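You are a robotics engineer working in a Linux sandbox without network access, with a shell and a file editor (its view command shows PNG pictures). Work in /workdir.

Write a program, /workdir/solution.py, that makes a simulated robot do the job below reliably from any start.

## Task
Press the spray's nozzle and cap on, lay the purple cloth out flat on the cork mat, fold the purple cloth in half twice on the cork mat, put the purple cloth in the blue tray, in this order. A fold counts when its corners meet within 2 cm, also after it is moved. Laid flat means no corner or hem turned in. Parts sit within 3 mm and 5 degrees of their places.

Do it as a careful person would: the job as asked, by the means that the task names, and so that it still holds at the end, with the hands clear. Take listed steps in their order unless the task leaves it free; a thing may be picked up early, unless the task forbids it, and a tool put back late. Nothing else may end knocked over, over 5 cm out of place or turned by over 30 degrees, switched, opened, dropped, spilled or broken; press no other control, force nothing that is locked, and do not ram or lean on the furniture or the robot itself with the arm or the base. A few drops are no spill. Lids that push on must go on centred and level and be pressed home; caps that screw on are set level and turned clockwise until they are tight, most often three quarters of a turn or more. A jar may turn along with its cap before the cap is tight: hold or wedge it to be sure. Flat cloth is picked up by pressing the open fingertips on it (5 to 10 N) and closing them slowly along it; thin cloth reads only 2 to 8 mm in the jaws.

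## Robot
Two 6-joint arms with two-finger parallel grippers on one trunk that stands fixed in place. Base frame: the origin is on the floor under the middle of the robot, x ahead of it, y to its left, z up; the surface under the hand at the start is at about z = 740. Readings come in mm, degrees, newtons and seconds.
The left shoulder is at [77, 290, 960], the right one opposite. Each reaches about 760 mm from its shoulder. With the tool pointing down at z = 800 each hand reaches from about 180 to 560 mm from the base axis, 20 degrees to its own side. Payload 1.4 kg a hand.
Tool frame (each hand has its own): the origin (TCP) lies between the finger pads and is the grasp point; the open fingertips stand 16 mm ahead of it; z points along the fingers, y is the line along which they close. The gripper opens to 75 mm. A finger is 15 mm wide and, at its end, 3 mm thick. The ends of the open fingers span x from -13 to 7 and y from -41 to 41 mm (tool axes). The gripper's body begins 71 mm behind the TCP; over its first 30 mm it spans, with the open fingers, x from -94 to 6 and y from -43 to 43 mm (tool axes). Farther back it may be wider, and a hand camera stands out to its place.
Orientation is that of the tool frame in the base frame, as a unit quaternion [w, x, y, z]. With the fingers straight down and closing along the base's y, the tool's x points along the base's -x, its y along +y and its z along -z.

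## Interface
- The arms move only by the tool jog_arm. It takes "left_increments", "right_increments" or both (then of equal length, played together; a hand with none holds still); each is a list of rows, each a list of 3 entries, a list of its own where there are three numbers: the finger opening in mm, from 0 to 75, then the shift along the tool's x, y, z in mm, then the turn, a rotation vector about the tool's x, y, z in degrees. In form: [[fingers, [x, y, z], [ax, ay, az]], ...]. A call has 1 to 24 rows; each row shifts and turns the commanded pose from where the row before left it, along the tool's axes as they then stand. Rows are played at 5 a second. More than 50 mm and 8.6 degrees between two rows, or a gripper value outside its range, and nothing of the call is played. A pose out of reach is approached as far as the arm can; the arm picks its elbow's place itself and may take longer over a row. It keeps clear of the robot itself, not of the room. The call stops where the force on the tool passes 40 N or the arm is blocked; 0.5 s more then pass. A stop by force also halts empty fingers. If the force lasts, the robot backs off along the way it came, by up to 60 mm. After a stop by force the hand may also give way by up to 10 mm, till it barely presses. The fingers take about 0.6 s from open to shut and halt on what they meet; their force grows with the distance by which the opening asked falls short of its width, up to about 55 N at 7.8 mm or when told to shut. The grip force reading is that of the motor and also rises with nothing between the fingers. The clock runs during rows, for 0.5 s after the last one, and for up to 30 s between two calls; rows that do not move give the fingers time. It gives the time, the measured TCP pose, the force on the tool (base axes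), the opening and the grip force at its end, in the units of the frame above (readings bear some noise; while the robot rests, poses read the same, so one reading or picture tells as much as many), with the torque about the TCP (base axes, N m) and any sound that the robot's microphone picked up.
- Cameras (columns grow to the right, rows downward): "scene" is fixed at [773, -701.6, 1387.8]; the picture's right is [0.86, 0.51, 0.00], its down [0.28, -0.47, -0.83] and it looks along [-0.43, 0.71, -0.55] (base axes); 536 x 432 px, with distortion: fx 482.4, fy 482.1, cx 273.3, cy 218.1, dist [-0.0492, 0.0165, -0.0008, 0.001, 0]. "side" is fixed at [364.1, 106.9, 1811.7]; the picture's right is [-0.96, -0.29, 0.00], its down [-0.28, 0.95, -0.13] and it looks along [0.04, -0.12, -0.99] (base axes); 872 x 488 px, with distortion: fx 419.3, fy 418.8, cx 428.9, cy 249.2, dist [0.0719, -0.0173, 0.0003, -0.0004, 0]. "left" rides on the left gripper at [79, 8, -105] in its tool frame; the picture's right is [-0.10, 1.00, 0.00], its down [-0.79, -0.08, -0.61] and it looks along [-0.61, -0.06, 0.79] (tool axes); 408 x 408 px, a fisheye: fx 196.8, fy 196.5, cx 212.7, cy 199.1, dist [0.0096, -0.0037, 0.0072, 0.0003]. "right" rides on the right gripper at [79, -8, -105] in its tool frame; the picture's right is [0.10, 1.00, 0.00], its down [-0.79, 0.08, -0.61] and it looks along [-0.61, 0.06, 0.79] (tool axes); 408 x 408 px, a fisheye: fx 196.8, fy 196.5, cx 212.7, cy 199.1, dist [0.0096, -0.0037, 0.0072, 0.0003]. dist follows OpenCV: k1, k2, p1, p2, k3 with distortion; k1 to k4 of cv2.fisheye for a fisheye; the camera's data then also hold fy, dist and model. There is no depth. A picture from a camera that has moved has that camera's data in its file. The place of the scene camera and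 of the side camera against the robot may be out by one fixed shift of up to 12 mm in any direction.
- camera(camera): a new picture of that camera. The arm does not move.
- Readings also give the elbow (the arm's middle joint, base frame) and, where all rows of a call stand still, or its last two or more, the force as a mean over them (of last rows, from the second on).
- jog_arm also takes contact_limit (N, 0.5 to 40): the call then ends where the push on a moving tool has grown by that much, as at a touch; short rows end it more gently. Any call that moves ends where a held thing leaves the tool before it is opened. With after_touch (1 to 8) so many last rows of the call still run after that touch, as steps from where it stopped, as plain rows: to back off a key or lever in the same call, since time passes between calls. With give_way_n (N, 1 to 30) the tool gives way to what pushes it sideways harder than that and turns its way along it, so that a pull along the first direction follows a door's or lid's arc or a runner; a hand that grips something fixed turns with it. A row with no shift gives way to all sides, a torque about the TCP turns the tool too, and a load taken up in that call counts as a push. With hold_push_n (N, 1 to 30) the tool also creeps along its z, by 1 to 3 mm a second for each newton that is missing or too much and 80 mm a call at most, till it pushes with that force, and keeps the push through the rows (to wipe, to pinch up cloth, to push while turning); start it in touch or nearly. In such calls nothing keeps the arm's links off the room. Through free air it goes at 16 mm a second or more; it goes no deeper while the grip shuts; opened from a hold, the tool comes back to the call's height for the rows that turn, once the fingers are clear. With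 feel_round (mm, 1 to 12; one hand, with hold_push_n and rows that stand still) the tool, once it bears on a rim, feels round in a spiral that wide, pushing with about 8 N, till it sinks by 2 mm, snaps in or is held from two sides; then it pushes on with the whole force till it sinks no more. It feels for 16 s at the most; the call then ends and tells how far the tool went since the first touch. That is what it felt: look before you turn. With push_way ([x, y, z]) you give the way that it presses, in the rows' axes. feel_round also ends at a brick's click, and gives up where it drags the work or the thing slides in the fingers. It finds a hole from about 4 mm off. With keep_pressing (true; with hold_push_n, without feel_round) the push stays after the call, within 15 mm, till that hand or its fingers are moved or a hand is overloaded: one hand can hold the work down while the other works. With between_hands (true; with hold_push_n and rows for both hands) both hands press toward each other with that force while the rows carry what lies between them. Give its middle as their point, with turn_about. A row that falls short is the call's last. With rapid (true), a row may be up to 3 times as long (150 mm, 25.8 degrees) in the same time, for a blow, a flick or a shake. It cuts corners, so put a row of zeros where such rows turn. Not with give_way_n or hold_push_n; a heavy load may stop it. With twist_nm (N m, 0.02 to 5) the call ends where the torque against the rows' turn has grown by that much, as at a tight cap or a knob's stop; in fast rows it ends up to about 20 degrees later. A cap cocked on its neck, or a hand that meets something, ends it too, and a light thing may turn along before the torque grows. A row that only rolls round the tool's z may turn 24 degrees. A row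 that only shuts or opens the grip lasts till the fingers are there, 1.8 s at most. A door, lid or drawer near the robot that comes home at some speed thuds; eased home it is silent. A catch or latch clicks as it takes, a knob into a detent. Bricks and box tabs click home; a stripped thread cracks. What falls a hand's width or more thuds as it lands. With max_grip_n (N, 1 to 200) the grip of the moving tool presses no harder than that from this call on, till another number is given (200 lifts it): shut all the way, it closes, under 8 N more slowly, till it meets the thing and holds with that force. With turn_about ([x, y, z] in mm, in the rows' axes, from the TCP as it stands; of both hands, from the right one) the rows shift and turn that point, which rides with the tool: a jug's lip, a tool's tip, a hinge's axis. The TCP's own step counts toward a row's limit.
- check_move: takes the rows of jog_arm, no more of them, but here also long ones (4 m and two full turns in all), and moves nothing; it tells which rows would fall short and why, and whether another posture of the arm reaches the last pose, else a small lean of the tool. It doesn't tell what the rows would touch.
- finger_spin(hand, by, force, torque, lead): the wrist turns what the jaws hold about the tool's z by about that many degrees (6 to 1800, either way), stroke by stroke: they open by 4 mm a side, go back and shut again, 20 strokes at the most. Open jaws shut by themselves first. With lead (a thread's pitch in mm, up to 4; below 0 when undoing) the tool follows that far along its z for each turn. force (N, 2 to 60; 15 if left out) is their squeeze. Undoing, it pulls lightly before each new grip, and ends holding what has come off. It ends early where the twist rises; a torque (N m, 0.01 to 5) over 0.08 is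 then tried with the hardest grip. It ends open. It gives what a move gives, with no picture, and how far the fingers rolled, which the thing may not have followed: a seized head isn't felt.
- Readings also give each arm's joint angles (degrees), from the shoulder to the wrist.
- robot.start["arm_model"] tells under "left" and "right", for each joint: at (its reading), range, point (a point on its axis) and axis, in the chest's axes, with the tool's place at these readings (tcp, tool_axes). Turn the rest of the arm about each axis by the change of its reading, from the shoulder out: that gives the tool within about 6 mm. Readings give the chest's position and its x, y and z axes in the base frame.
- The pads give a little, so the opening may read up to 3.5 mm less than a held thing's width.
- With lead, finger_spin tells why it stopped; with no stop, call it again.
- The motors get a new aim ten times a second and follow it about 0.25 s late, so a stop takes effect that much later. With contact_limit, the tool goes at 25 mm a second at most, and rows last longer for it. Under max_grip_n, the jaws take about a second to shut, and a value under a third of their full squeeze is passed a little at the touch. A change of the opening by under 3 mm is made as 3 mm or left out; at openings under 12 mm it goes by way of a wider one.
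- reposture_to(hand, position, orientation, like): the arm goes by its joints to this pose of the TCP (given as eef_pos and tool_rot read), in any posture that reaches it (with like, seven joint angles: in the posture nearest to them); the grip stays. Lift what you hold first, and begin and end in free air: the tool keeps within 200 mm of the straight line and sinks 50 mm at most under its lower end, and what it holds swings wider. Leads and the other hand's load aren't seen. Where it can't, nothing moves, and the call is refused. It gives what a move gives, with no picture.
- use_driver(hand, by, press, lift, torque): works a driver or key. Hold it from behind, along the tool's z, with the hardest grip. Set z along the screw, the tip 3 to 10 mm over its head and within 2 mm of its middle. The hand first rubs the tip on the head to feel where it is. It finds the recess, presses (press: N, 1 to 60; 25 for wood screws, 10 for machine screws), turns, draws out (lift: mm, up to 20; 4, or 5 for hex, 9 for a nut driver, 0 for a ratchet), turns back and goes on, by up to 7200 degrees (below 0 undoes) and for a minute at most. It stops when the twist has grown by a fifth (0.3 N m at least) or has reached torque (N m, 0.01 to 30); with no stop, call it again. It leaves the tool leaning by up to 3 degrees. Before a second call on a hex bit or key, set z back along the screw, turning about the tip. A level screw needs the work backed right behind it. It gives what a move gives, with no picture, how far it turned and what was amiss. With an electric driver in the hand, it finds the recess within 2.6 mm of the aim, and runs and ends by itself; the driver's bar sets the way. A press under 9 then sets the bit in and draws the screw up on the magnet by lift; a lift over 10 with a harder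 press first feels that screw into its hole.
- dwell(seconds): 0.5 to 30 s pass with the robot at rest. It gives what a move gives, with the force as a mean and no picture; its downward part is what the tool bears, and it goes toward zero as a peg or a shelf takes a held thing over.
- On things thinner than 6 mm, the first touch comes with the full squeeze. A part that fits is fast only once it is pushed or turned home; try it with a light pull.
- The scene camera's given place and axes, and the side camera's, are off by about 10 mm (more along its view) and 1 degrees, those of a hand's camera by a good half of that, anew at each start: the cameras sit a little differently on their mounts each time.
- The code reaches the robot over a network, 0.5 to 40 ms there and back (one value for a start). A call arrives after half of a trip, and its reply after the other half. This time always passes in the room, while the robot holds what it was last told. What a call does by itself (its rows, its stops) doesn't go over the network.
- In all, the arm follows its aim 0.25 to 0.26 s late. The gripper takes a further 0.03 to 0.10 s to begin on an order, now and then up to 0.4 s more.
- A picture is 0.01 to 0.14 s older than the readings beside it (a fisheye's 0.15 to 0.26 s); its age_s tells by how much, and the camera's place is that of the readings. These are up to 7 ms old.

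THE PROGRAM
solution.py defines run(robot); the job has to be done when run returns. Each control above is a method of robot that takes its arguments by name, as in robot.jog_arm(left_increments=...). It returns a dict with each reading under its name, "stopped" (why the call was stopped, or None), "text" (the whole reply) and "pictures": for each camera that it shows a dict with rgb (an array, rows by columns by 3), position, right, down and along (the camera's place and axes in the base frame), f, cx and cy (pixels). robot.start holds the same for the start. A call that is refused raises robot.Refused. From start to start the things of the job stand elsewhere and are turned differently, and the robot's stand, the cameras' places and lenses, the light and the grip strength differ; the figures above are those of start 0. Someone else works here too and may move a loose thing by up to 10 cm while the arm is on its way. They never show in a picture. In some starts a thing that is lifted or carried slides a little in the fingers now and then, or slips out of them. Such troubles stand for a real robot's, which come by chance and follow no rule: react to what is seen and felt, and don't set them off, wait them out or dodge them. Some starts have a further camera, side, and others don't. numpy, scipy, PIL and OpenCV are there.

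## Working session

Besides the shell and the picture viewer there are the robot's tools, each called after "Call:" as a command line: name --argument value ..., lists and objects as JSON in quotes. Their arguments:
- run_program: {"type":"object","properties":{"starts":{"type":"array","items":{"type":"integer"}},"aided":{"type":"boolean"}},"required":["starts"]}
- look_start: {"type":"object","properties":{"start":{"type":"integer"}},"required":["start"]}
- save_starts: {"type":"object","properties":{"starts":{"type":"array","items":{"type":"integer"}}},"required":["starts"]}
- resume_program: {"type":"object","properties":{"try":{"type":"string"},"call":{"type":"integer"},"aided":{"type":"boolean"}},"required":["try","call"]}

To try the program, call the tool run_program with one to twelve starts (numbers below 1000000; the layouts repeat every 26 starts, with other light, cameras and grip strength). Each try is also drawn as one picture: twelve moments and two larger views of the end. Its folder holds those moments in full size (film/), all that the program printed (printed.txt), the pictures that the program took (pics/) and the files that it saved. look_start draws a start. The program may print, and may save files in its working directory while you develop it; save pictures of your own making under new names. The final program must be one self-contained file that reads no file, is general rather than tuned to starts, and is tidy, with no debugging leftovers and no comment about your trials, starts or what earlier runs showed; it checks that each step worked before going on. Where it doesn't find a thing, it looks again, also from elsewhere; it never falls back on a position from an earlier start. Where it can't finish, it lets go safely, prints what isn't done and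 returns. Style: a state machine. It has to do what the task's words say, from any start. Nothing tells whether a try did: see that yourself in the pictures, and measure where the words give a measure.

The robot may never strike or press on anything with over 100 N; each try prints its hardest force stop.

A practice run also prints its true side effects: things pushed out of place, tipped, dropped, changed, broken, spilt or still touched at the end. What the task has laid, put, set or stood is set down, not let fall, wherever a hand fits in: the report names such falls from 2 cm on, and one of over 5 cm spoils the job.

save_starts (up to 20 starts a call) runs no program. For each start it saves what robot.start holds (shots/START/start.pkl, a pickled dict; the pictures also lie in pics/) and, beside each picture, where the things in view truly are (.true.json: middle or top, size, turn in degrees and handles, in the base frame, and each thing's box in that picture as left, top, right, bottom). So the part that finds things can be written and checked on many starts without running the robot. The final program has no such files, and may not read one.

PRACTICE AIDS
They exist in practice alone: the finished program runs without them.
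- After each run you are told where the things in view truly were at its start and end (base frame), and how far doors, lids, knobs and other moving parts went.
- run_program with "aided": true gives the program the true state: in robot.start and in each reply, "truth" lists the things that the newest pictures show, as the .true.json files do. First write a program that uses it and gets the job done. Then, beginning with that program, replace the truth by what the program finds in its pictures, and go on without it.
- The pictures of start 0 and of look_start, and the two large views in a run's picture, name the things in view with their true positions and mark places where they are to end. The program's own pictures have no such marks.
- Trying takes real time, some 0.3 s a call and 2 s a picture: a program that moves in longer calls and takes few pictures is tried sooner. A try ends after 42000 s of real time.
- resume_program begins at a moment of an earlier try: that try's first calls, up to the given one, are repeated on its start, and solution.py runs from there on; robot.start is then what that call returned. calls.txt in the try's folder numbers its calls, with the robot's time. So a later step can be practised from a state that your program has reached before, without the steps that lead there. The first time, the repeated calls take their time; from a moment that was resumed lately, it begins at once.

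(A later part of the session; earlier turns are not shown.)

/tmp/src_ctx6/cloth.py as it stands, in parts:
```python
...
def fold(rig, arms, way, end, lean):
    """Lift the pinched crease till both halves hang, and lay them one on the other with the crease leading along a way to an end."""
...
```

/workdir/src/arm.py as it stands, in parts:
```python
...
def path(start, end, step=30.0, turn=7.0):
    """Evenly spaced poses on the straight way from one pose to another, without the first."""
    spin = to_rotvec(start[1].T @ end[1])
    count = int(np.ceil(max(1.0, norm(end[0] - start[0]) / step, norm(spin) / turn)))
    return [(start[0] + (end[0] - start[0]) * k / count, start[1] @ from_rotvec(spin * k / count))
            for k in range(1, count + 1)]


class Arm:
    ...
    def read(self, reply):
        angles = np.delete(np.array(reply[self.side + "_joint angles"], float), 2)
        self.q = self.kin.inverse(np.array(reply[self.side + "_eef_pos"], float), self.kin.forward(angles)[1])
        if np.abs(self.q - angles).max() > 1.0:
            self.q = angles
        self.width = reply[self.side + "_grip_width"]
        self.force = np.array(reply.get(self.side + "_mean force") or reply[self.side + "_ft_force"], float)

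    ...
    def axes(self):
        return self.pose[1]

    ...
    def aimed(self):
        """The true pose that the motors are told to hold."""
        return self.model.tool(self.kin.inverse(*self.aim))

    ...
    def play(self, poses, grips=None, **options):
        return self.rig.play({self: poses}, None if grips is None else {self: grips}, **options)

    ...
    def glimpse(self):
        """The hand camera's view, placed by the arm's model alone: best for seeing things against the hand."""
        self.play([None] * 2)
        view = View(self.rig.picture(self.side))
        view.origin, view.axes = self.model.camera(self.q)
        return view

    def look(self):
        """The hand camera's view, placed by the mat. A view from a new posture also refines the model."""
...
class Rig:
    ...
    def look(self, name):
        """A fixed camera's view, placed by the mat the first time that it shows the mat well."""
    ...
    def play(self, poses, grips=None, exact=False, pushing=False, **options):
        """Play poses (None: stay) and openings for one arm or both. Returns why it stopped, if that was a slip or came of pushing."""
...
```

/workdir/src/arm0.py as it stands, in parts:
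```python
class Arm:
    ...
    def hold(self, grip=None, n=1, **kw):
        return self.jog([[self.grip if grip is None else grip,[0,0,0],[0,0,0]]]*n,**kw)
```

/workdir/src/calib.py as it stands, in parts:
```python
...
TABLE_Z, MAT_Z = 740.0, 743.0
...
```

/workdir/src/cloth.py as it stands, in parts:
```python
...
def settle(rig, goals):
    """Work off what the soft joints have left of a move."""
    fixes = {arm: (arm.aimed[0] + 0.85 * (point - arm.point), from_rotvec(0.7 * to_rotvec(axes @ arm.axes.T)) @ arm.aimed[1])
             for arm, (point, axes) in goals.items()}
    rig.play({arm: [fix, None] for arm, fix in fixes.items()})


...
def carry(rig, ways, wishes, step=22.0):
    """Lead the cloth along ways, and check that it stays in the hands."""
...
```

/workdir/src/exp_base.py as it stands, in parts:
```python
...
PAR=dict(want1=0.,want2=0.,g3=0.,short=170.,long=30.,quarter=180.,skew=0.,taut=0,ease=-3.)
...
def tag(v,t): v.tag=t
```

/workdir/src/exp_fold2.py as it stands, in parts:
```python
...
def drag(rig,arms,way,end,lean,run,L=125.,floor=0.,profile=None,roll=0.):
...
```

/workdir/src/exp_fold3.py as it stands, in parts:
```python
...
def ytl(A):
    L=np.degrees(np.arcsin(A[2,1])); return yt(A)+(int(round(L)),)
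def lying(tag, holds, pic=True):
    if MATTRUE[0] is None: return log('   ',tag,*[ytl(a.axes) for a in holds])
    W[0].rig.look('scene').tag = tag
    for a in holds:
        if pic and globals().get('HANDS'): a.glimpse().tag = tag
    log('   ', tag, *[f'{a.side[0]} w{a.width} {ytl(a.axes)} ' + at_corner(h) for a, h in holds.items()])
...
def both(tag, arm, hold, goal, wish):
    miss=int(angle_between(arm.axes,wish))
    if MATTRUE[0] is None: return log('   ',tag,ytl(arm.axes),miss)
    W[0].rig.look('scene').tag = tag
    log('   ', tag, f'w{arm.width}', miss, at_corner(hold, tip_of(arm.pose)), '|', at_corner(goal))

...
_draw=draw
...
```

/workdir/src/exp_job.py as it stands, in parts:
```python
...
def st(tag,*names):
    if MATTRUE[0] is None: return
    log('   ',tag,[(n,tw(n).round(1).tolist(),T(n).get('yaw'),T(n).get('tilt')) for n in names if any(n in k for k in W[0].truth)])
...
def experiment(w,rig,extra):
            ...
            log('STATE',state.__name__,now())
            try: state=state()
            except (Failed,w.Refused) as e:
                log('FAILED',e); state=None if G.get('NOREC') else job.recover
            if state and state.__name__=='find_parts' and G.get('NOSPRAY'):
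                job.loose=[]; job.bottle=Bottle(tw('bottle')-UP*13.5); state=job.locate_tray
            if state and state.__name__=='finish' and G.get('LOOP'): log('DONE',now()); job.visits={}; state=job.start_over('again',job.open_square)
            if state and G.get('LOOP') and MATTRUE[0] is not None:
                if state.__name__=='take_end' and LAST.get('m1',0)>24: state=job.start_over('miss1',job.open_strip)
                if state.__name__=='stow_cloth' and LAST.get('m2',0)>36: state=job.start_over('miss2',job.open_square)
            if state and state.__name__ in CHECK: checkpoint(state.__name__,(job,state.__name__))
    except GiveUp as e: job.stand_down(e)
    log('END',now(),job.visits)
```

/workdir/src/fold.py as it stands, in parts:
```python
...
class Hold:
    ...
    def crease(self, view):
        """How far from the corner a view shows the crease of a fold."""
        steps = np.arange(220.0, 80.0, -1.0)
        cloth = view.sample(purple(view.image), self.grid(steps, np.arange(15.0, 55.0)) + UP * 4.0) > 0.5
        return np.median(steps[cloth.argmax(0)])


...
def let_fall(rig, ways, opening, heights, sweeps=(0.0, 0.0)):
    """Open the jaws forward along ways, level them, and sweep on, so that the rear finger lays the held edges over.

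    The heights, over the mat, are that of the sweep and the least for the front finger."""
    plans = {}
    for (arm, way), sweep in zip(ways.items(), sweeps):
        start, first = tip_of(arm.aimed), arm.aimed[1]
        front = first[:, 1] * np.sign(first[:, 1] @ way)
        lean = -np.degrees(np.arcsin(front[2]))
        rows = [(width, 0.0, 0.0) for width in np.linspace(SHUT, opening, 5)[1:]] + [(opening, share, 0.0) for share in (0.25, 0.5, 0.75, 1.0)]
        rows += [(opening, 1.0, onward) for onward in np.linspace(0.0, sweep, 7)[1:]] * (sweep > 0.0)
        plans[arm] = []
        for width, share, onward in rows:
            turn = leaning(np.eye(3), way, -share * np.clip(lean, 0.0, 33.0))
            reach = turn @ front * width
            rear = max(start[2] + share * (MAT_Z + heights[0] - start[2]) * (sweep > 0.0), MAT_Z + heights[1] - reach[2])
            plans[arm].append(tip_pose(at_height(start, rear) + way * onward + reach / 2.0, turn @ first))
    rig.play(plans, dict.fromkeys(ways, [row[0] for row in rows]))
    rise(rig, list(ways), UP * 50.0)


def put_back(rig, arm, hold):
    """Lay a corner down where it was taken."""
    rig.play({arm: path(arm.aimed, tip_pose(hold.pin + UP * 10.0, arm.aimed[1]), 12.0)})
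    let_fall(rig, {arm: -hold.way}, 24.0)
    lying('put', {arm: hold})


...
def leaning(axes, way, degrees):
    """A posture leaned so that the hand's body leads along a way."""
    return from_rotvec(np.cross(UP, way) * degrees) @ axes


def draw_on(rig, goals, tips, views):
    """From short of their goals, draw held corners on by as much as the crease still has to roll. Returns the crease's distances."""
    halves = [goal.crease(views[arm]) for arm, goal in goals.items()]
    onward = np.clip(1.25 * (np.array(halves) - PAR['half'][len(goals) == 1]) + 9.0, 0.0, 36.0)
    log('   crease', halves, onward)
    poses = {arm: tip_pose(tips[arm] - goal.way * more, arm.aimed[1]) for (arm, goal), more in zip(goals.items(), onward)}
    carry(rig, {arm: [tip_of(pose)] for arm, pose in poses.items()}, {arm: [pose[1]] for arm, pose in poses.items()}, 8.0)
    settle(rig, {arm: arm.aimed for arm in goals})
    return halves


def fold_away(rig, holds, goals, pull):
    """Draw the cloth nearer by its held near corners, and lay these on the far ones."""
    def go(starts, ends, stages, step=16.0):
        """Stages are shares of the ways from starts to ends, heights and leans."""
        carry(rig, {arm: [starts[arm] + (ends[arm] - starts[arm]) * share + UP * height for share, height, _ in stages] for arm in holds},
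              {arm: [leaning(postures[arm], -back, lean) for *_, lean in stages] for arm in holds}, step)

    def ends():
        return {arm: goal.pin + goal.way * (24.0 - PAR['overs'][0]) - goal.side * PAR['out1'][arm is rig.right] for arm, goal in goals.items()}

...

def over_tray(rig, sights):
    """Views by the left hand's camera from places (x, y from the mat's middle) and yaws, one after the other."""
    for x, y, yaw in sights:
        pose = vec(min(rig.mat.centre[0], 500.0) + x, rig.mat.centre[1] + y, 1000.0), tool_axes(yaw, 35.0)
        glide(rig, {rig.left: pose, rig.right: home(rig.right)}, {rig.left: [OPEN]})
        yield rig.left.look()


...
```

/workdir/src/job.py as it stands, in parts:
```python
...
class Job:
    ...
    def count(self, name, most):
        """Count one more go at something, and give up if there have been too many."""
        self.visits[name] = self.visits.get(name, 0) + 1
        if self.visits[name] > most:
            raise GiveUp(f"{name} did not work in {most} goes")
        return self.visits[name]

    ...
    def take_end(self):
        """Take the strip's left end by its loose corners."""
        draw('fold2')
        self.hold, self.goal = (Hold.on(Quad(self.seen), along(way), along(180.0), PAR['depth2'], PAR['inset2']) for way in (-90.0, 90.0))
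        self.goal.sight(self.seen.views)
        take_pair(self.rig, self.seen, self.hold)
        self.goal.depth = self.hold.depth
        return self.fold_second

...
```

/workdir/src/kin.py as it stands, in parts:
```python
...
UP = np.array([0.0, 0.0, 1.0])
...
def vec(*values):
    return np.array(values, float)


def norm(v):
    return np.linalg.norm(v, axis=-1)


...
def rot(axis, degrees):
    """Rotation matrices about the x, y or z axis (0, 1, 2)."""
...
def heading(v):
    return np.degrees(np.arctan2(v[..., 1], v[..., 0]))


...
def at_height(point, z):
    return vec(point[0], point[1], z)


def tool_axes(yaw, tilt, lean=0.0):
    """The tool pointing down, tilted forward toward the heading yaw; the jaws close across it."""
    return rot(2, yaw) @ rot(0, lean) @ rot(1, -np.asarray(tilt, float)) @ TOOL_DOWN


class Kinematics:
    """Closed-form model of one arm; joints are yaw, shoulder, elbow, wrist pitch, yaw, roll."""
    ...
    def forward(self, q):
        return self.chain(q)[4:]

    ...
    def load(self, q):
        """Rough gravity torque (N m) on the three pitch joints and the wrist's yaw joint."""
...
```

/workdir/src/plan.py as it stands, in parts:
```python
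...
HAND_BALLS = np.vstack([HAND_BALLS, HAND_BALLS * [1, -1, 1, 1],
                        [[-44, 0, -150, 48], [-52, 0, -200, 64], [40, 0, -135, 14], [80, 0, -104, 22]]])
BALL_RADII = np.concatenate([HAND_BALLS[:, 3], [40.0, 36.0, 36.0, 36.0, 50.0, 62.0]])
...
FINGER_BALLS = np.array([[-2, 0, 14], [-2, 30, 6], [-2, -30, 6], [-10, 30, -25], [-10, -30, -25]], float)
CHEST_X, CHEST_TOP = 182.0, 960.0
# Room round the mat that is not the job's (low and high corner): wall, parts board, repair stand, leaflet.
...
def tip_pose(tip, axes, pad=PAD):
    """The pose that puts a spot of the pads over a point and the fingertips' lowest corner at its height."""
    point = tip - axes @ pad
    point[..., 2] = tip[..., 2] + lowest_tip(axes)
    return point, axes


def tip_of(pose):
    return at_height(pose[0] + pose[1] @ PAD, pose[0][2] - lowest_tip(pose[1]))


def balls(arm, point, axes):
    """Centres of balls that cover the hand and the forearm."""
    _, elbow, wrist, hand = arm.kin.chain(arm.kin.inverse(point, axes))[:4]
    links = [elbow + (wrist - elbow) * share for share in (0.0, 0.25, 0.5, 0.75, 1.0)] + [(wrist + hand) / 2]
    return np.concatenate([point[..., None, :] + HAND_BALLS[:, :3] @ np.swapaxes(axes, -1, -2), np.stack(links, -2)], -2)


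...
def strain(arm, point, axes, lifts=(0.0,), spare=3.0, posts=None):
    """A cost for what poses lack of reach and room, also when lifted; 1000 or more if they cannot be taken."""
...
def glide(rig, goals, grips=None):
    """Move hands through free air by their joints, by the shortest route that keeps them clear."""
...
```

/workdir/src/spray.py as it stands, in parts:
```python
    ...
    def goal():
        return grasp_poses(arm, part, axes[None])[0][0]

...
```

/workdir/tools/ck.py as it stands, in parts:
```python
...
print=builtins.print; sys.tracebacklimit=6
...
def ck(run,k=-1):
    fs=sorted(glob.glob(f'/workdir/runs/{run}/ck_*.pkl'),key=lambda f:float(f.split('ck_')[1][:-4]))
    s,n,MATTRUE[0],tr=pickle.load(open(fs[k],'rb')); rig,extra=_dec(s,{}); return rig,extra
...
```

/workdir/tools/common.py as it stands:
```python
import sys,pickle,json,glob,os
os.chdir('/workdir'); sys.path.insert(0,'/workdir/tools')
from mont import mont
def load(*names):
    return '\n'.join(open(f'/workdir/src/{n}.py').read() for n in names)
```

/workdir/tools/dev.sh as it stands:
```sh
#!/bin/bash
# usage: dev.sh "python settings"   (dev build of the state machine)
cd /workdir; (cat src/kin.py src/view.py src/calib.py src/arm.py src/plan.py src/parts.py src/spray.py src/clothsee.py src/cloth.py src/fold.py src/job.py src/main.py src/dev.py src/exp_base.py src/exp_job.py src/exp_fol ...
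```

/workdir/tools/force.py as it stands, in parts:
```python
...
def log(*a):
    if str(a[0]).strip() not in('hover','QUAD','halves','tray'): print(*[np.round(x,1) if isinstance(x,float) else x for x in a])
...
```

```bash
cd /workdir && python3 - <<'EOF'
def sub(f,a,b,n=1):
    s=open(f).read(); assert s.count(a)>=1,(f,a); open(f,'w').write(s.replace(a,b) if n==0 else s.replace(a,b,n))
f='src/fold.py'
s=open(f).read(); a=s.index("def draw_on("); b=s.index("def fold_away")
s=s[:a]+'''def drag(rig, tips):
    """Bring the fingertips, with the cloth, exactly to points close by."""
    carry(rig, {arm: [tip] for arm, tip in tips.items()}, {arm: [arm.aimed[1]] for arm in tips}, 9.0)
    settle(rig, {arm: tip_pose(tip, arm.aimed[1]) for arm, tip in tips.items()})


def lay_on(rig, goals, tips, views, half, opening, heights, past):
    """From short of their goals, draw held corners on and let them fall. Returns how far the crease was from the goals.

    A grip gathers more or less cloth, so the crease tells better than the hand how far there is to go."""
    halves = np.array([goal.crease(view) for goal, view in zip(goals.values(), views)])
    onward = np.clip(1.25 * (halves - half) + 9.0, 0.0, 36.0)
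    lying('short', goals, False); [tag(view, 'short') for view in views]; log('   crease', halves, onward)
    drag(rig, {arm: tips[arm] - goal.way * more for (arm, goal), more in zip(goals.items(), onward)})
    lying('down', goals, False)
    sweeps = [(tip_of(arm.pose) - goal.corner) @ goal.way + past for arm, goal in goals.items()]
    let_fall(rig, {arm: -goal.way for arm, goal in goals.items()}, opening, heights, np.maximum(sweeps, 8.0))
    lying('laid', goals)
    return halves


'''+s[b:]
a=s.index("    settle(rig, {arm: arm.aimed for arm in goals})"); b=s.index("def over_tray")
s=s[:a]+'''    tips = {arm: end + UP * PAR['hx'] for arm, end in ends().items()}
    drag(rig, tips)
    return lay_on(rig, goals, tips, [arm.glimpse() for arm in goals], PAR['half'][0], *PAR['fall1'])


def fold_across(rig, hold, goal):
    """Lay the held end of the once folded cloth on its other end.

    The hand swings low and wide about the loose end of the new crease, so that the rest of the flap rolls over after it.
    A stage is the hand's bearing from there, its height, its distance against that at the start, and its turn, lean and added tilt."""
    arm = rig.right
    start, end = at_height(tip_of(arm.pose), MAT_Z), goal.pin + goal.way * (24.0 - PAR['overs'][1]) - goal.side * PAR['out2']
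    first, middle = np.degrees(np.arcsin(-arm.axes[2, 0])), (start + end + goal.way * PAR['early2']) / 2.0
    leans = np.arange(PAR['lean2'], -11.0, -5.0)
    last = np.array([leaning(tool_axes(heading(hold.way) + 90.0, first - 15.0), hold.way, lean) for lean in leans])
    most = leans[(strain(arm, *tip_pose(end - goal.way * 24.0 + UP * 14.0, last)) + np.arange(len(leans)) * 10.0).argmin()]
    log('   lean', most)
    points, postures = [], []
    for bearing, height, share, turn, lean, tilt in PAR['arc2']:
        level = np.sqrt(share ** 2 - (max(height - 14.0, 0.0) / norm(start - middle)) ** 2)
        points.append(middle + rot(2, bearing) @ (start - middle) * level + UP * height)
        postures.append(rot(2, turn) @ leaning(tool_axes(heading(hold.way) + 90.0, first + tilt), hold.way, min(lean, most)))
    carry(rig, {arm: points}, {arm: postures}, 13.0)
    both('arc', arm, hold, goal, postures[-1])
    tips = {arm: end + UP * PAR['h2']}
    drag(rig, tips)
    glide(rig, {rig.left: (middle + vec(-50.0, 60.0, 200.0), tool_axes(-50.0, 5.0))})
    return lay_on(rig, {arm: goal}, tips, [rig.left.look()], PAR['half'][1], *PAR['fall2'])


'''+s[b:]; open(f,'w').write(s)
sub(f,"let_fall(rig, {arm: -hold.way}, 24.0)","let_fall(rig, {arm: -hold.way}, 24.0, (0.0, 0.0))")
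open('src/exp_fold3.py','a').write('''
ARC1=dict(high=([(.04,35.),(.22,70.),(.46,112.),(.66,92.)],[(.8,60.),(.92,28.)]),low=([(.04,35.),(.2,64.),(.38,78.),(.54,64.)],[(.7,30.),(.8,14.)]))
PAR.update(arc1=ARC1['low'],hx=12.,h2=15.,half=(146.,146.),early2=0.,fall0=(22.,(9.,5.),(20.,20.)),fall1=(22.,(9.,5.),8.),fall2=(18.,(12.,8.),-2.),
  arc2=[(20,65,.9,-5,5,-5),(45,90,.9,-20,10,-10),(70,75,.92,-35,15,-15),(90,58,.92,-45,20,-15),(110,50,.95,-45,25,-15),(130,46,.95,-35,30,-15),(150,42,.98,-22,35,-15),(168,32,.99,-8,40,-15),(180,17,1.,0,40,-15)])
def draw(what,*a):
    _draw(what)
    if 'a1' in PAR: PAR['arc1']=ARC1[PAR['a1']]
''')
sub('src/exp_job.py',"LAST.get('m1',0)>24","LAST.get('m1',0)>G.get('M1',24)")
sub('src/job.py',"        draw('fold2')\n","        self.count(\"taking the folded cloth's end\", 24)\n        draw('fold2')\n")
EOF
echo "LOOP=1;HANDS=1;NOSPRAY=1;TMAX=1200;M1=22;PAR.update(short=190,quarter=220,long=60);DRAW=dict(fold1=dict(a1=['low','low','high'],lean1=[15.,28.]),fold2=dict(early2=[0.,24.]))" > /tmp/fl; sed -i 's/125.0 < short\[0\] and short\[1\] < PAR\[.short.\] and SIDE - 14.0 < long\[0\]/110.0 < short[0] and short[1] < PAR["short"] and SIDE - 40.0 < long[0]/' src/job.py; tools/dev.sh "$(cat /tmp/fl)"; tools/py tools/force.py 2,4,12,16 fold_first flat 2>&1 | cut -c1-200 | tail -50; tools/py tools/force.py 2,4,12,16,20 take_end,fold_second stripy 2>&1 | cut -c1-160 | grep -v "corner\|rake\|far\|under" | tail -60
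```

```text
===== 2 [388. -20. 743.]
DRAW fold1 {'a1': 'low', 'lean1': 15.0}
FAILED fold_first the cloth's corners are out of reach
===== 4 [538. -70. 743.]
DRAW fold1 {'a1': 'low', 'lean1': 15.0}
   corner [0,0] 
   corner [0,0] 
   rake [('l', 21.0, (-87, 12), '[0,1,0]', 2.5, 0), ('r', 21.0, (92, 12), '[0,0,1]', 2.5, 0)]
    taken (-88, 12, 1) (92, 12, -1) 113
    pulled (-84, 11, -20) (88, 12, 20) 111
    far (-84, 11, -20) (88, 12, 20)
   corner [4,-8] 
   corner [4,4] 
    short (-84, 12, -15) (78, 14, -5)
   crease [220. 220.] [36. 36.]
    down (-87, 12, -5) (66, 18, -14)
Traceback (most recent call last):
  File "/workdir/tools/force.py", line 26, in <module>
    job.rig.tray=Tray(m+[195,330,0],0.); job.seen=survey(rig); job.held_last=[c.point for c in job.seen.corners if (c.point-job.seen.centre)[0]*int(os.environ.get('HELD',0))>0]; [step(getattr(job,n)) 
                                                                                                                                                                                   ~~~~^^^^^^^^^^^^^^^^
  File "<string>", line 44, in step
  File "<string>", line 2228, in fold_first
  File "<string>", line 1927, in fold_away
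  File "<string>", line 1897, in lay_on
  File "<string>", line 1841, in let_fall
TypeError: can't multiply sequence by non-int of type 'numpy.bool'
===== 2 [388. -20. 743.]
DRAW fold2 {'early2': 0.0}
    taken (2, 29, -2) 175
    lifted (2, 29, -2) 104
>> take_end -> fold_second cpu 0.7
   lean 40.0
    arc (-8, 11, 40) 0
    short (-8, 11, 40)
   crease [220.] [36.]
    down (-8, 11, 40)
Traceback (most recent call last):
  File "/workdir/tools/force.py", line 26, in <module>
  File "<string>", line 44, in step
  File "<string>", line 2266, in fold_second
  File "<string>", line 1952, in fold_across
  File "<string>", line 1897, in lay_on
  File "<string>", line 1841, in let_fall
TypeError: can't multiply sequence by non-int of type 'numpy.bool'
```

```bash
cd /workdir && cat > /tmp/c.py <<'EOF'
exec(open('/workdir/tools/ck.py').read())
import re,types
ok=[]
for d in sorted(glob.glob('runs/11[4-7]_start*')+glob.glob('runs/100_start*')+glob.glob('runs/09[34]_start*')):
    try: st,calls=pickle.load(open(d+'/calls.pkl','rb'))
    except Exception: continue
    if 'arm_model' not in st: continue
    bad={int(m[1]):m[0] for m in re.finditer(r"\[(\d+)\].*robot's body.*",open(d+'/dev.txt').read())}
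    for side in('left','right'):
        arm=types.SimpleNamespace(kin=Kinematics(st['arm_model'][side],st['chest position']))
        Q=np.array([np.delete(r[side+'_joint angles'],2) for *_,r in calls]); P,A=arm.kin.forward(Q); B=balls(arm,P,A)
        room=np.hypot(np.maximum(B[...,0]-165,0),np.maximum(B[...,2]-960,0))-BALL_RADII
        for i,(n,*_,r) in enumerate(calls):
            k=room[i].argmin()
            if n in bad and side in bad[n]: print('BAD',d[5:],n,side[0],P[i].round(),ytl(A[i]),k,B[i,k].round(),room[i,k].round(),re.findall('row \d+|short by \S+|at \d+ N',bad[n])[-2:])
            elif room[i,k]<12: ok.append((room[i,k].round(),d[5:],n,side[0],P[i].round(),ytl(A[i]),k,B[i,k].round(),np.round(r[side+'_ft_force'])))
print(len(ok))
for o in sorted(ok,key=lambda o:o[0])[:60:3]: print(*o)
EOF
tools/py /tmp/c.py | cut -c1-170; python3 -c "
import cv2
a=cv2.imread('start0/pics/000_scene.png');b=cv2.imread('start0/pics/000_side.png')[28:460,250:800]
cv2.imwrite('view/a.png',cv2.resize(cv2.hconcat([a,b]),None,fx=1.5,fy=1.5))"
```

```text
BAD 093_start2 387 r [ 271. -180.  769.] (-39, 14, 2) 15 [ 190. -118.  851.] 3.0 ['row 17', 'short by 0.0']
BAD 093_start2 497 r [281.  44. 784.] (29, 22, 3) 15 [186. -17. 852.] -1.0 ['row 1', 'short by 11.0']
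BAD 093_start2 499 r [281.  44. 784.] (29, 21, 3) 15 [186. -17. 852.] -1.0 ['row 1', 'short by 0.0']
BAD 093_start8 689 l [ 340. -133.  923.] (-73, 32, -4) 10 [ 268. -109. 1041.] 113.0 ['row 2', 'short by 0.0']
BAD 093_start8 672 r [ 557. -192.  848.] (-40, 15, -3) 16 [ 308. -242. 1081.] 147.0 ['row 3', 'short by 0.0']
BAD 093_start8 690 r [ 559. -189.  861.] (-40, 15, -2) 16 [ 307. -243. 1084.] 148.0 ['row 2', 'short by 0.0']
BAD 094_start2 334 r [ 280. -108.  769.] (38, 33, 2) 15 [ 186. -188.  813.] -1.0 ['row 10', 'short by 3.0']
BAD 094_start3 420 r [587.  73. 775.] (28, 48, 1) 16 [ 273. -145. 1062.] 108.0 ['row 13', 'short by 2.0']
BAD 094_start3 424 r [585.  70. 773.] (28, 45, 0) 16 [ 275. -143. 1056.] 106.0 ['row 9', 'short by 0.0']
BAD 100_start18 229 r [311. 155. 762.] (0, 27, -1) 15 [193. 157. 819.] 6.0 ['row 4', 'short by 3.0']
BAD 117_start15 699 r [318.  73. 814.] (10, 34, -4) 15 [194.  60. 856.] 7.0 ['row 5', 'at 59 N']
BAD 117_start15 700 r [317.  73. 810.] (9, 33, -3) 15 [194.  60. 855.] 7.0 ['row 2', 'at 48 N']
BAD 117_start15 701 r [316.  76. 807.] (9, 32, -2) 15 [194.  60. 853.] 7.0 ['row 2', 'at 49 N']
BAD 117_start15 702 r [312.  80. 799.] (9, 30, -1) 15 [192.  61. 850.] 5.0 ['row 3', 'short by 4.0']
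BAD 117_start15 703 r [312.  82. 801.] (11, 30, -2) 15 [193.  62. 852.] 6.0 ['row 1', 'short by 23.0']
BAD 117_start15 713 r [312.  70. 814.] (10, 34, -5) 15 [188.  59. 856.] 1.0 ['row 4', 'at 61 N']
BAD 117_start15 714 r [311.  73. 810.] (9, 32, -3) 15 [189.  60. 855.] 2.0 ['row 2', 'at 57 N']
BAD 117_start15 715 r [309.  76. 807.] (9, 31, -2) 15 [188.  60. 855.] 1.0 ['row 2', 'at 54 N']
BAD 117_start15 716 r [309.  77. 806.] (9, 31, -1) 15 [188.  61. 854.] 1.0 ['row 1', 'short by 4.0']
BAD 117_start15 727 r [316.  82. 815.] (9, 34, -4) 15 [192.  70. 856.] 5.0 ['row 5', 'at 58 N']
BAD 117_start15 728 r [314.  82. 808.] (5, 32, 0) 15 [192.  70. 853.] 5.0 ['row 2', 'at 48 N']
BAD 117_start15 729 r [313.  85. 806.] (4, 32, 2) 15 [191.  71. 853.] 4.0 ['row 2', 'at 49 N']
BAD 117_start15 730 r [313.  86. 806.] (5, 31, 2) 15 [192.  71. 853.] 5.0 ['row 1', 'short by 3.0']
BAD 117_start15 731 r [313.  86. 805.] (4, 31, 2) 15 [192.  71. 853.] 5.0 ['row 1']
BAD 117_start20 588 l [309. -75. 795.] (-13, 30, 1) 15 [191. -48. 846.] 4.0 ['row 3', 'short by 5.0']
BAD 117_start20 589 l [308. -76. 795.] (-13, 30, 1) 15 [190. -49. 845.] 3.0 ['row 1', 'short by 17.0']
BAD 117_start20 591 l [310. -78. 768.] (-13, 30, 1) 15 [191. -53. 818.] 4.0 ['row 3', 'short by 5.0']
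BAD 117_start20 592 l [310. -79. 768.] (-13, 30, 1) 15 [191. -53. 818.] 4.0 ['row 1', 'short by 24.0']
276
-13.0 114_start12 326 r [ 341. -171.  777.] (31, 51, 0) 20 [ 202. -243.  964.] [0. 0. 1.]
-13.0 114_start12 330 r [ 342. -171.  766.] (31, 51, 0) 20 [ 202. -243.  953.] [1. 0. 2.]
-13.0 114_start12 334 r [ 342. -172.  765.] (31, 51, 0) 20 [ 202. -244.  952.] [-1.  0.  1.]
-12.0 114_start12 329 r [ 342. -171.  768.] (31, 51, 0) 20 [ 203. -243.  955.] [-1. -0.  1.]
-10.0 117_start20 64 r [ 269. -306.  854.] (-13, 9, 0) 15 [ 177. -283.  944.] [ 1.  1. -1.]
-8.0 117_start12 245 r [ 345. -173.  774.] (21, 48, 0) 20 [ 206. -231.  966.] [-1.  0.  1.]
-8.0 117_start12 248 r [ 345. -174.  765.] (21, 48, 0) 20 [ 207. -231.  958.] [ 0. -1.  2.]
-8.0 117_start12 252 r [ 347. -173.  765.] (21, 48, 0) 20 [ 207. -230.  957.] [-0. -1.  3.]
-7.0 114_start12 320 r [ 343. -170.  792.] (31, 51, 0) 20 [ 203. -243.  979.] [ 1. -0.  1.]
-6.0 093_start2 248 r [ 369. -160.  805.] (141, -44, -3) 13 [223. -62. 914.] [-1. -1. -0.]
-6.0 117_start20 58 r [ 259. -273.  842.] (-43, 20, -3) 15 [ 181. -194.  913.] [ 1. -0. -0.]
-5.0 117_start12 242 r [ 346. -173.  784.] (21, 49, 0) 20 [ 207. -231.  976.] [ 0. -0.  2.]
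-4.0 116_start28 179 r [ 258. -150.  767.] (120, 8, -2) 5 [ 179. -138.  891.] [1. 1. 0.]
-3.0 093_start2 648 l [264.  62. 876.] (-40, 22, -4) 15 [184. 142. 942.] [-1.  0.  1.]
-3.0 093_start2 255 r [ 377. -157.  822.] (140, -45, -4) 13 [226. -60. 924.] [-0.  0. -1.]
-3.0 100_start9 276 l [254.  80. 785.] (-89, 11, 1) 10 [180.  76. 904.] [ 2. -1. -1.]
-3.0 117_start16 177 r [ 301. -130.  854.] (-6, 26, 1) 15 [ 184. -118.  912.] [ 0.  2. -1.]
-3.0 117_start20 70 r [ 278. -308.  784.] (-14, 10, 0) 15 [ 184. -283.  873.] [-0. -0.  0.]
-3.0 117_start20 79 r [ 279. -308.  762.] (-14, 11, 0) 15 [ 184. -283.  849.] [0. 0. 1.]
-3.0 117_start20 82 r [ 279. -308.  762.] (-14, 11, 0) 15 [ 184. -283.  849.] [-0.  0.  0.]/tmp/c.py:15: SyntaxWarning: invalid escape sequence '\d'
  if n in bad and side in bad[n]: print('BAD',d[5:],n,side[0],P[i].round(),ytl(A[i]),k,B[i,k].round(),room[i,k].round(),re.findall('row \d+|short by \S+|at \d+ N',bad[n])[-2:])
```

View /workdir/view/a.png

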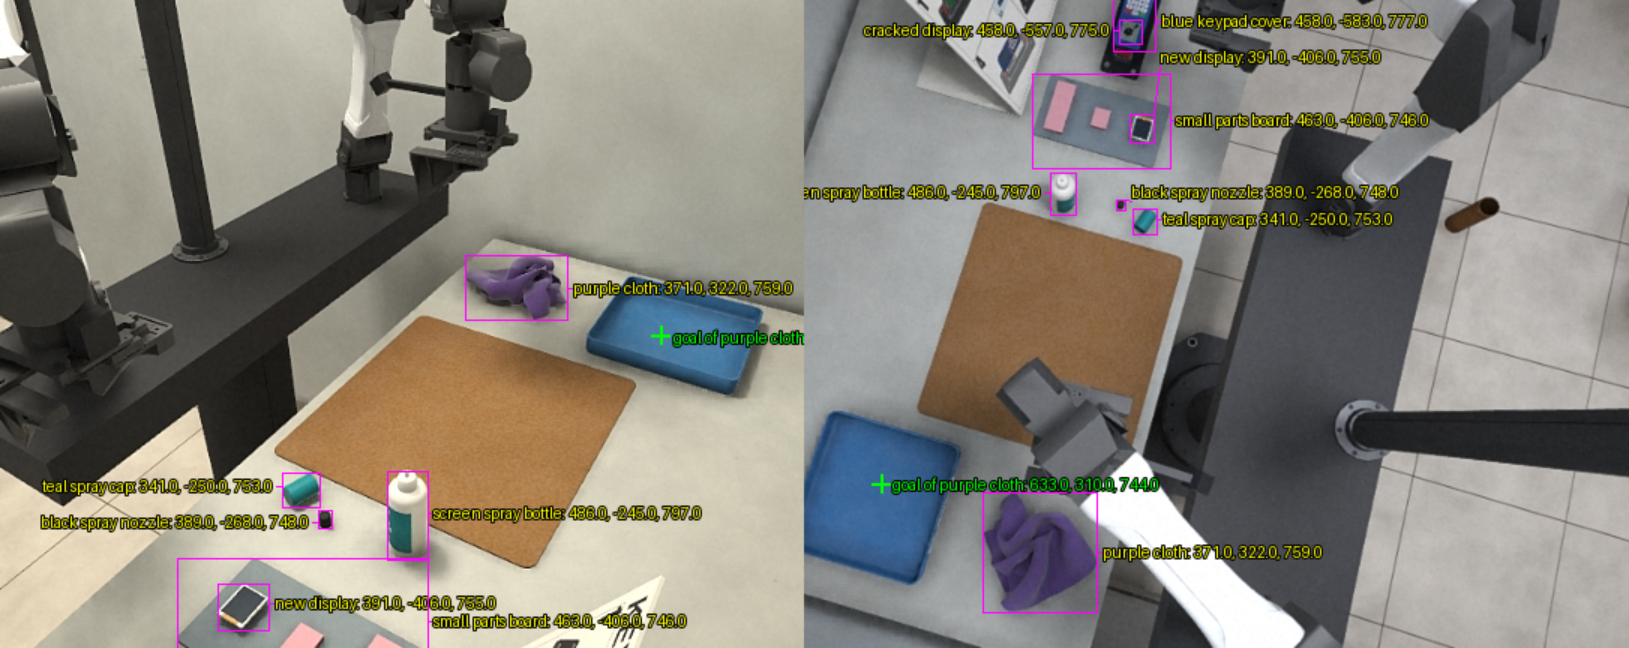

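```bash
cd /workdir && sed -i 's/CHEST_X, CHEST_TOP = 182.0/CHEST_X, CHEST_TOP = 165.0/; s/\[40, 0, -135, 14\], \[80, 0, -104, 22\]\]/[40, 0, -135, 14], [80, 0, -104, 22], [84, 0, -150, 15]]/' src/plan.py && sed -i 's/    for (arm, way), sweep in zip(ways.items(), sweeps):/    for (arm, way), sweep in zip(ways.items(), map(float, sweeps)):/' src/fold.py && tools/dev.sh "$(cat /tmp/fl)"; tools/py tools/force.py 2,4,12,16,0,20 fold_first flat 2>&1 | cut -c1-200 | grep -v "corner\|rake\|far\|crease" | tail -50; tools/py tools/force.py 2,4,12,16,20 take_end,fold_second stripy 2>&1 | cut -c1-160 | grep -v "corner\|rake\|far\|under\|crease" | tail -60
```

```text
    short (-82, 11, -28) (86, 11, 28)
    down (-84, 12, -18) (88, 11, 18)
    laid (-88, 12, 0) (92, 12, 0)
   GOALS [[430.82, 156.16, -1.0, -0.04, 0.04, -1.0], [442.47, -140.49, -1.0, -0.04, -0.04, 1.0]]
>> fold_first -> check_first cpu 3.5
===== 4 [538. -70. 743.]
DRAW fold1 {'a1': 'low', 'lean1': 28.0}
    taken (-88, 12, 1) (92, 12, -1) 113
    pulled (-84, 11, -20) (90, 12, 10) 112
    short (-84, 22, -18) (77, 13, -2)
    down (-88, 22, -8) (65, 18, -11)
    laid (-91, 22, 0) (65, 18, -11)
   GOALS [[507.89, 108.89, -1.0, -0.04, 0.04, -1.0], [518.96, -188.8, -1.0, -0.04, -0.04, 1.0]]
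>> fold_first -> check_first cpu 3.9
===== 12 [488. -20. 743.]
DRAW fold1 {'a1': 'low', 'lean1': 28.0}
    taken (-88, 12, 1) (92, 12, -1) 113
    pulled (-88, 12, 0) (92, 12, 0) 111
    short (-82, 11, -28) (87, 1, 18)
    down (-84, 12, -18) (87, 11, 18)
    laid (-88, 12, 0) (91, 12, 0)
   GOALS [[458.27, 155.87, -1.0, -0.04, 0.04, -1.0], [469.46, -141.38, -1.0, -0.04, -0.04, 1.0]]
>> fold_first -> check_first cpu 3.7
===== 16 [488. -20. 743.]
DRAW fold1 {'a1': 'low', 'lean1': 28.0}
    taken (-88, 12, 1) (92, 12, -1) 113
    pulled (-88, 12, 0) (92, 12, 0) 111
    short (-82, 11, -28) (86, -9, 17)
    down (-84, 12, -18) (85, -8, 7)
    laid (-88, 12, 0) (84, -7, 0)
   GOALS [[457.85, 158.71, -1.0, -0.04, 0.04, -1.0], [469.48, -139.03, -1.0, -0.04, -0.04, 1.0]]
>> fold_first -> check_first cpu 4.1
===== 0 [438. -20. 743.]
DRAW fold1 {'a1': 'high', 'lean1': 15.0}
    taken (-88, 12, 1) (92, 12, -1) 113
    pulled (-88, 12, 0) (92, 12, 0) 111
    short (-84, 12, -15) (89, 2, 15)
    down (-84, 12, -15) (88, -8, 5)
    laid (-88, 12, 0) (87, -8, 0)
   GOALS [[431.03, 158.35, -1.0, -0.04, 0.04, -1.0], [442.21, -138.38, -1.0, -0.04, -0.04, 1.0]]
>> fold_first -> check_first cpu 3.8
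===== 20 [438.  30. 743.]
DRAW fold1 {'a1': 'low', 'lean1': 28.0}
    taken (-88, 12, 1) (92, 12, -1) 114
    pulled (-88, 12, 0) (92, 12, 0) 112
    short (-82, 11, -28) (87, 1, 18)
    down (-84, 12, -18) (87, 2, 8)
    laid (-88, 12, 0) (88, 2, 0)
   GOALS [[429.88, 183.61, -1.0, -0.04, 0.04, -1.0], [441.48, -113.74, -1.0, -0.04, -0.04, 1.0]]
>> fold_first -> check_first cpu 3.6
DRAW fold2 {'early2': 24.0}
    taken (2, 29, -2) 175
    lifted (2, 29, -2) 104
>> take_end -> fold_second cpu 0.6
   lean 40.0
    arc (-8, 11, 40) 0
    short (-8, 11, 40)
    down (-8, 11, 40)
    laid (0, 14, 7)
   GOAL2 [[423.34, 147.62, 0.02, -1.0, -1.0, -0.02], [430.17, -141.43, -0.02, 1.0, -1.0, -0.02]]
>> fold_second -> check_second cpu 0.5
===== 4 [538. -70. 743.]
DRAW fold2 {'early2': 24.0}
    taken (2, 33, -2) 191
    lifted (2, 33, -2) 109
>> take_end -> fold_second cpu 0.6
   lean 0.0
    arc (0, 18, 0) 0
   FAKE out of reach left [436.8  30.2 937.4] -5.1
    short (0, 18, 0)
    down (0, 18, 0)
    laid (0, 18, 0)
   GOAL2 [[513.22, 100.89, 0.02, -1.0, -1.0, -0.02], [520.3, -189.11, -0.02, 1.0, -1.0, -0.02]]
>> fold_second -> check_second cpu 0.5
===== 12 [488. -20. 743.]
DRAW fold2 {'early2': 24.0}
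    taken (2, 36, -2) 182
    lifted (2, 36, -2) 112
>> take_end -> fold_second cpu 0.6
   lean 20.0
    arc (-6, 20, 20) 0
    short (-6, 20, 20)
    down (-2, 20, 10)
    laid (0, 21, 0)
   GOAL2 [[464.14, 147.67, 0.02, -1.0, -1.0, -0.02], [471.0, -141.7, -0.02, 1.0, -1.0, -0.02]]
>> fold_second -> check_second cpu 0.5
===== 16 [488. -20. 743.]
DRAW fold2 {'early2': 0.0}
    taken (2, 36, -2) 179
    lifted (2, 36, -2) 112
>> take_end -> fold_second cpu 0.6
   lean 5.0
    arc (0, 21, 5) 0
    short (0, 21, 5)
    down (0, 21, 5)
    laid (0, 21, 0)
   GOAL2 [[465.13, 150.83, 0.02, -1.0, -1.0, -0.02], [469.43, -139.64, -0.02, 1.0, -1.0, -0.02]]
>> fold_second -> check_second cpu 0.5
===== 20 [438.  30. 743.]
DRAW fold2 {'early2': 24.0}
    taken (2, 36, -2) 198
    lifted (2, 36, -2) 112
>> take_end -> fold_second cpu 0.6
   lean 30.0
    arc (-9, 18, 30) 0
    short (-9, 18, 30)
    down (-10, 28, 29)
    laid (5, 30, 0)
   GOAL2 [[424.7, 175.44, 0.02, -1.0, -1.0, -0.02], [429.88, -113.94, -0.02, 1.0, -1.0, -0.02]]
>> fold_second -> check_second cpu 0.4
```

```bash
cd /workdir && python3 - <<'EOF'
def sub(f,a,b,n=1):
    s=open(f).read(); assert s.count(a)>=1,(f,a); open(f,'w').write(s.replace(a,b) if n==0 else s.replace(a,b,n))
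f='src/fold.py'
sub(f,'''    carry(rig, {arm: [tip] for arm, tip in tips.items()}, {arm: [arm.aimed[1]] for arm in tips}, 9.0)
''','''    poses = {arm: tip_pose(tip, arm.aimed[1]) for arm, tip in tips.items()}
    if all(strain(arm, *pose, spare=1.0) < 1000.0 for arm, pose in poses.items()):
        rig.play({arm: path(arm.aimed, pose, 9.0) for arm, pose in poses.items()})
    else:
        carry(rig, {arm: [tip] for arm, tip in tips.items()}, {arm: [arm.aimed[1]] for arm in tips}, 9.0)
''')
sub(f,"middle + vec(-50.0, 60.0, 200.0), tool_axes(-50.0, 5.0)","middle + vec(-60.0, 60.0, 200.0), tool_axes(-45.0, 17.0)")
EOF
tools/dev.sh "$(cat /tmp/fl)"; tools/py tools/force.py 2,4,16,1,9 fold_first flat 2>&1 | cut -c1-200 | grep -v "corner\|rake\|far\|crease\|GOAL\|laid\|taken" | tail -50; tools/py tools/force.py 2,4,10,20 take_end,fold_second stripy 2>&1 | cut -c1-160 | grep ">>\|FA\|Err"; tools/py tools/force.py 2,4,20 stow_cloth quarter 2>&1 | grep ">>\|FA\|Err";  tools/py tools/force.py 2,4,20 spread_cloth,fetch_cloth flat 2>&1 | grep ">>\|FA\|Err"
```

```text
===== 2 [388. -20. 743.]
DRAW fold1 {'a1': 'low', 'lean1': 15.0}
    pulled (-87, 12, 0) (92, 12, 0) 111
    short (-84, 12, -15) (89, 12, 15)
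    down (-84, 12, -15) (89, 12, 15)
>> fold_first -> check_first cpu 3.4
===== 4 [538. -70. 743.]
DRAW fold1 {'a1': 'low', 'lean1': 28.0}
    pulled (-84, 11, -20) (90, 12, 10) 112
    short (-84, 22, -18) (77, 13, -2)
    down (-88, 22, -8) (65, 18, -11)
>> fold_first -> check_first cpu 4.5
===== 16 [488. -20. 743.]
DRAW fold1 {'a1': 'high', 'lean1': 15.0}
    pulled (-88, 12, 0) (92, 12, 0) 111
    short (-84, 12, -15) (104, 12, 15)
    down (-84, 12, -15) (104, 12, 15)
>> fold_first -> check_first cpu 4.1
===== 1 [538. -70. 743.]
DRAW fold1 {'a1': 'low', 'lean1': 28.0}
    pulled (-84, 11, -20) (90, 12, 10) 112
    short (-84, 22, -18) (64, 12, -5)
    down (-88, 22, -8) (66, 7, -18)
>> fold_first -> check_first cpu 4.1
===== 9 [538. -70. 743.]
DRAW fold1 {'a1': 'low', 'lean1': 15.0}
    pulled (-84, 11, -20) (90, 12, 10) 112
    short (-84, 12, -15) (89, 12, 15)
    down (-87, 12, -5) (91, 12, 5)
>> fold_first -> check_first cpu 3.6
>> take_end -> fold_second cpu 0.6
>> fold_second -> check_second cpu 0.4
>> take_end -> fold_second cpu 0.6
>> fold_second -> check_second cpu 0.4
>> take_end -> fold_second cpu 0.7
>> fold_second -> check_second cpu 0.5
>> take_end -> fold_second cpu 0.6
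>> fold_second -> check_second cpu 0.5
>> stow_cloth -> check_tray cpu 3.4
>> stow_cloth -> check_tray cpu 3.1
>> stow_cloth -> check_tray cpu 3.4
>> spread_cloth -> look_at_cloth cpu 6.1
>> fetch_cloth -> look_at_cloth cpu 0.8
>> spread_cloth -> look_at_cloth cpu 5.6
>> fetch_cloth -> look_at_cloth cpu 0.8
>> spread_cloth -> look_at_cloth cpu 6.1
>> fetch_cloth -> look_at_cloth cpu 1.1
```

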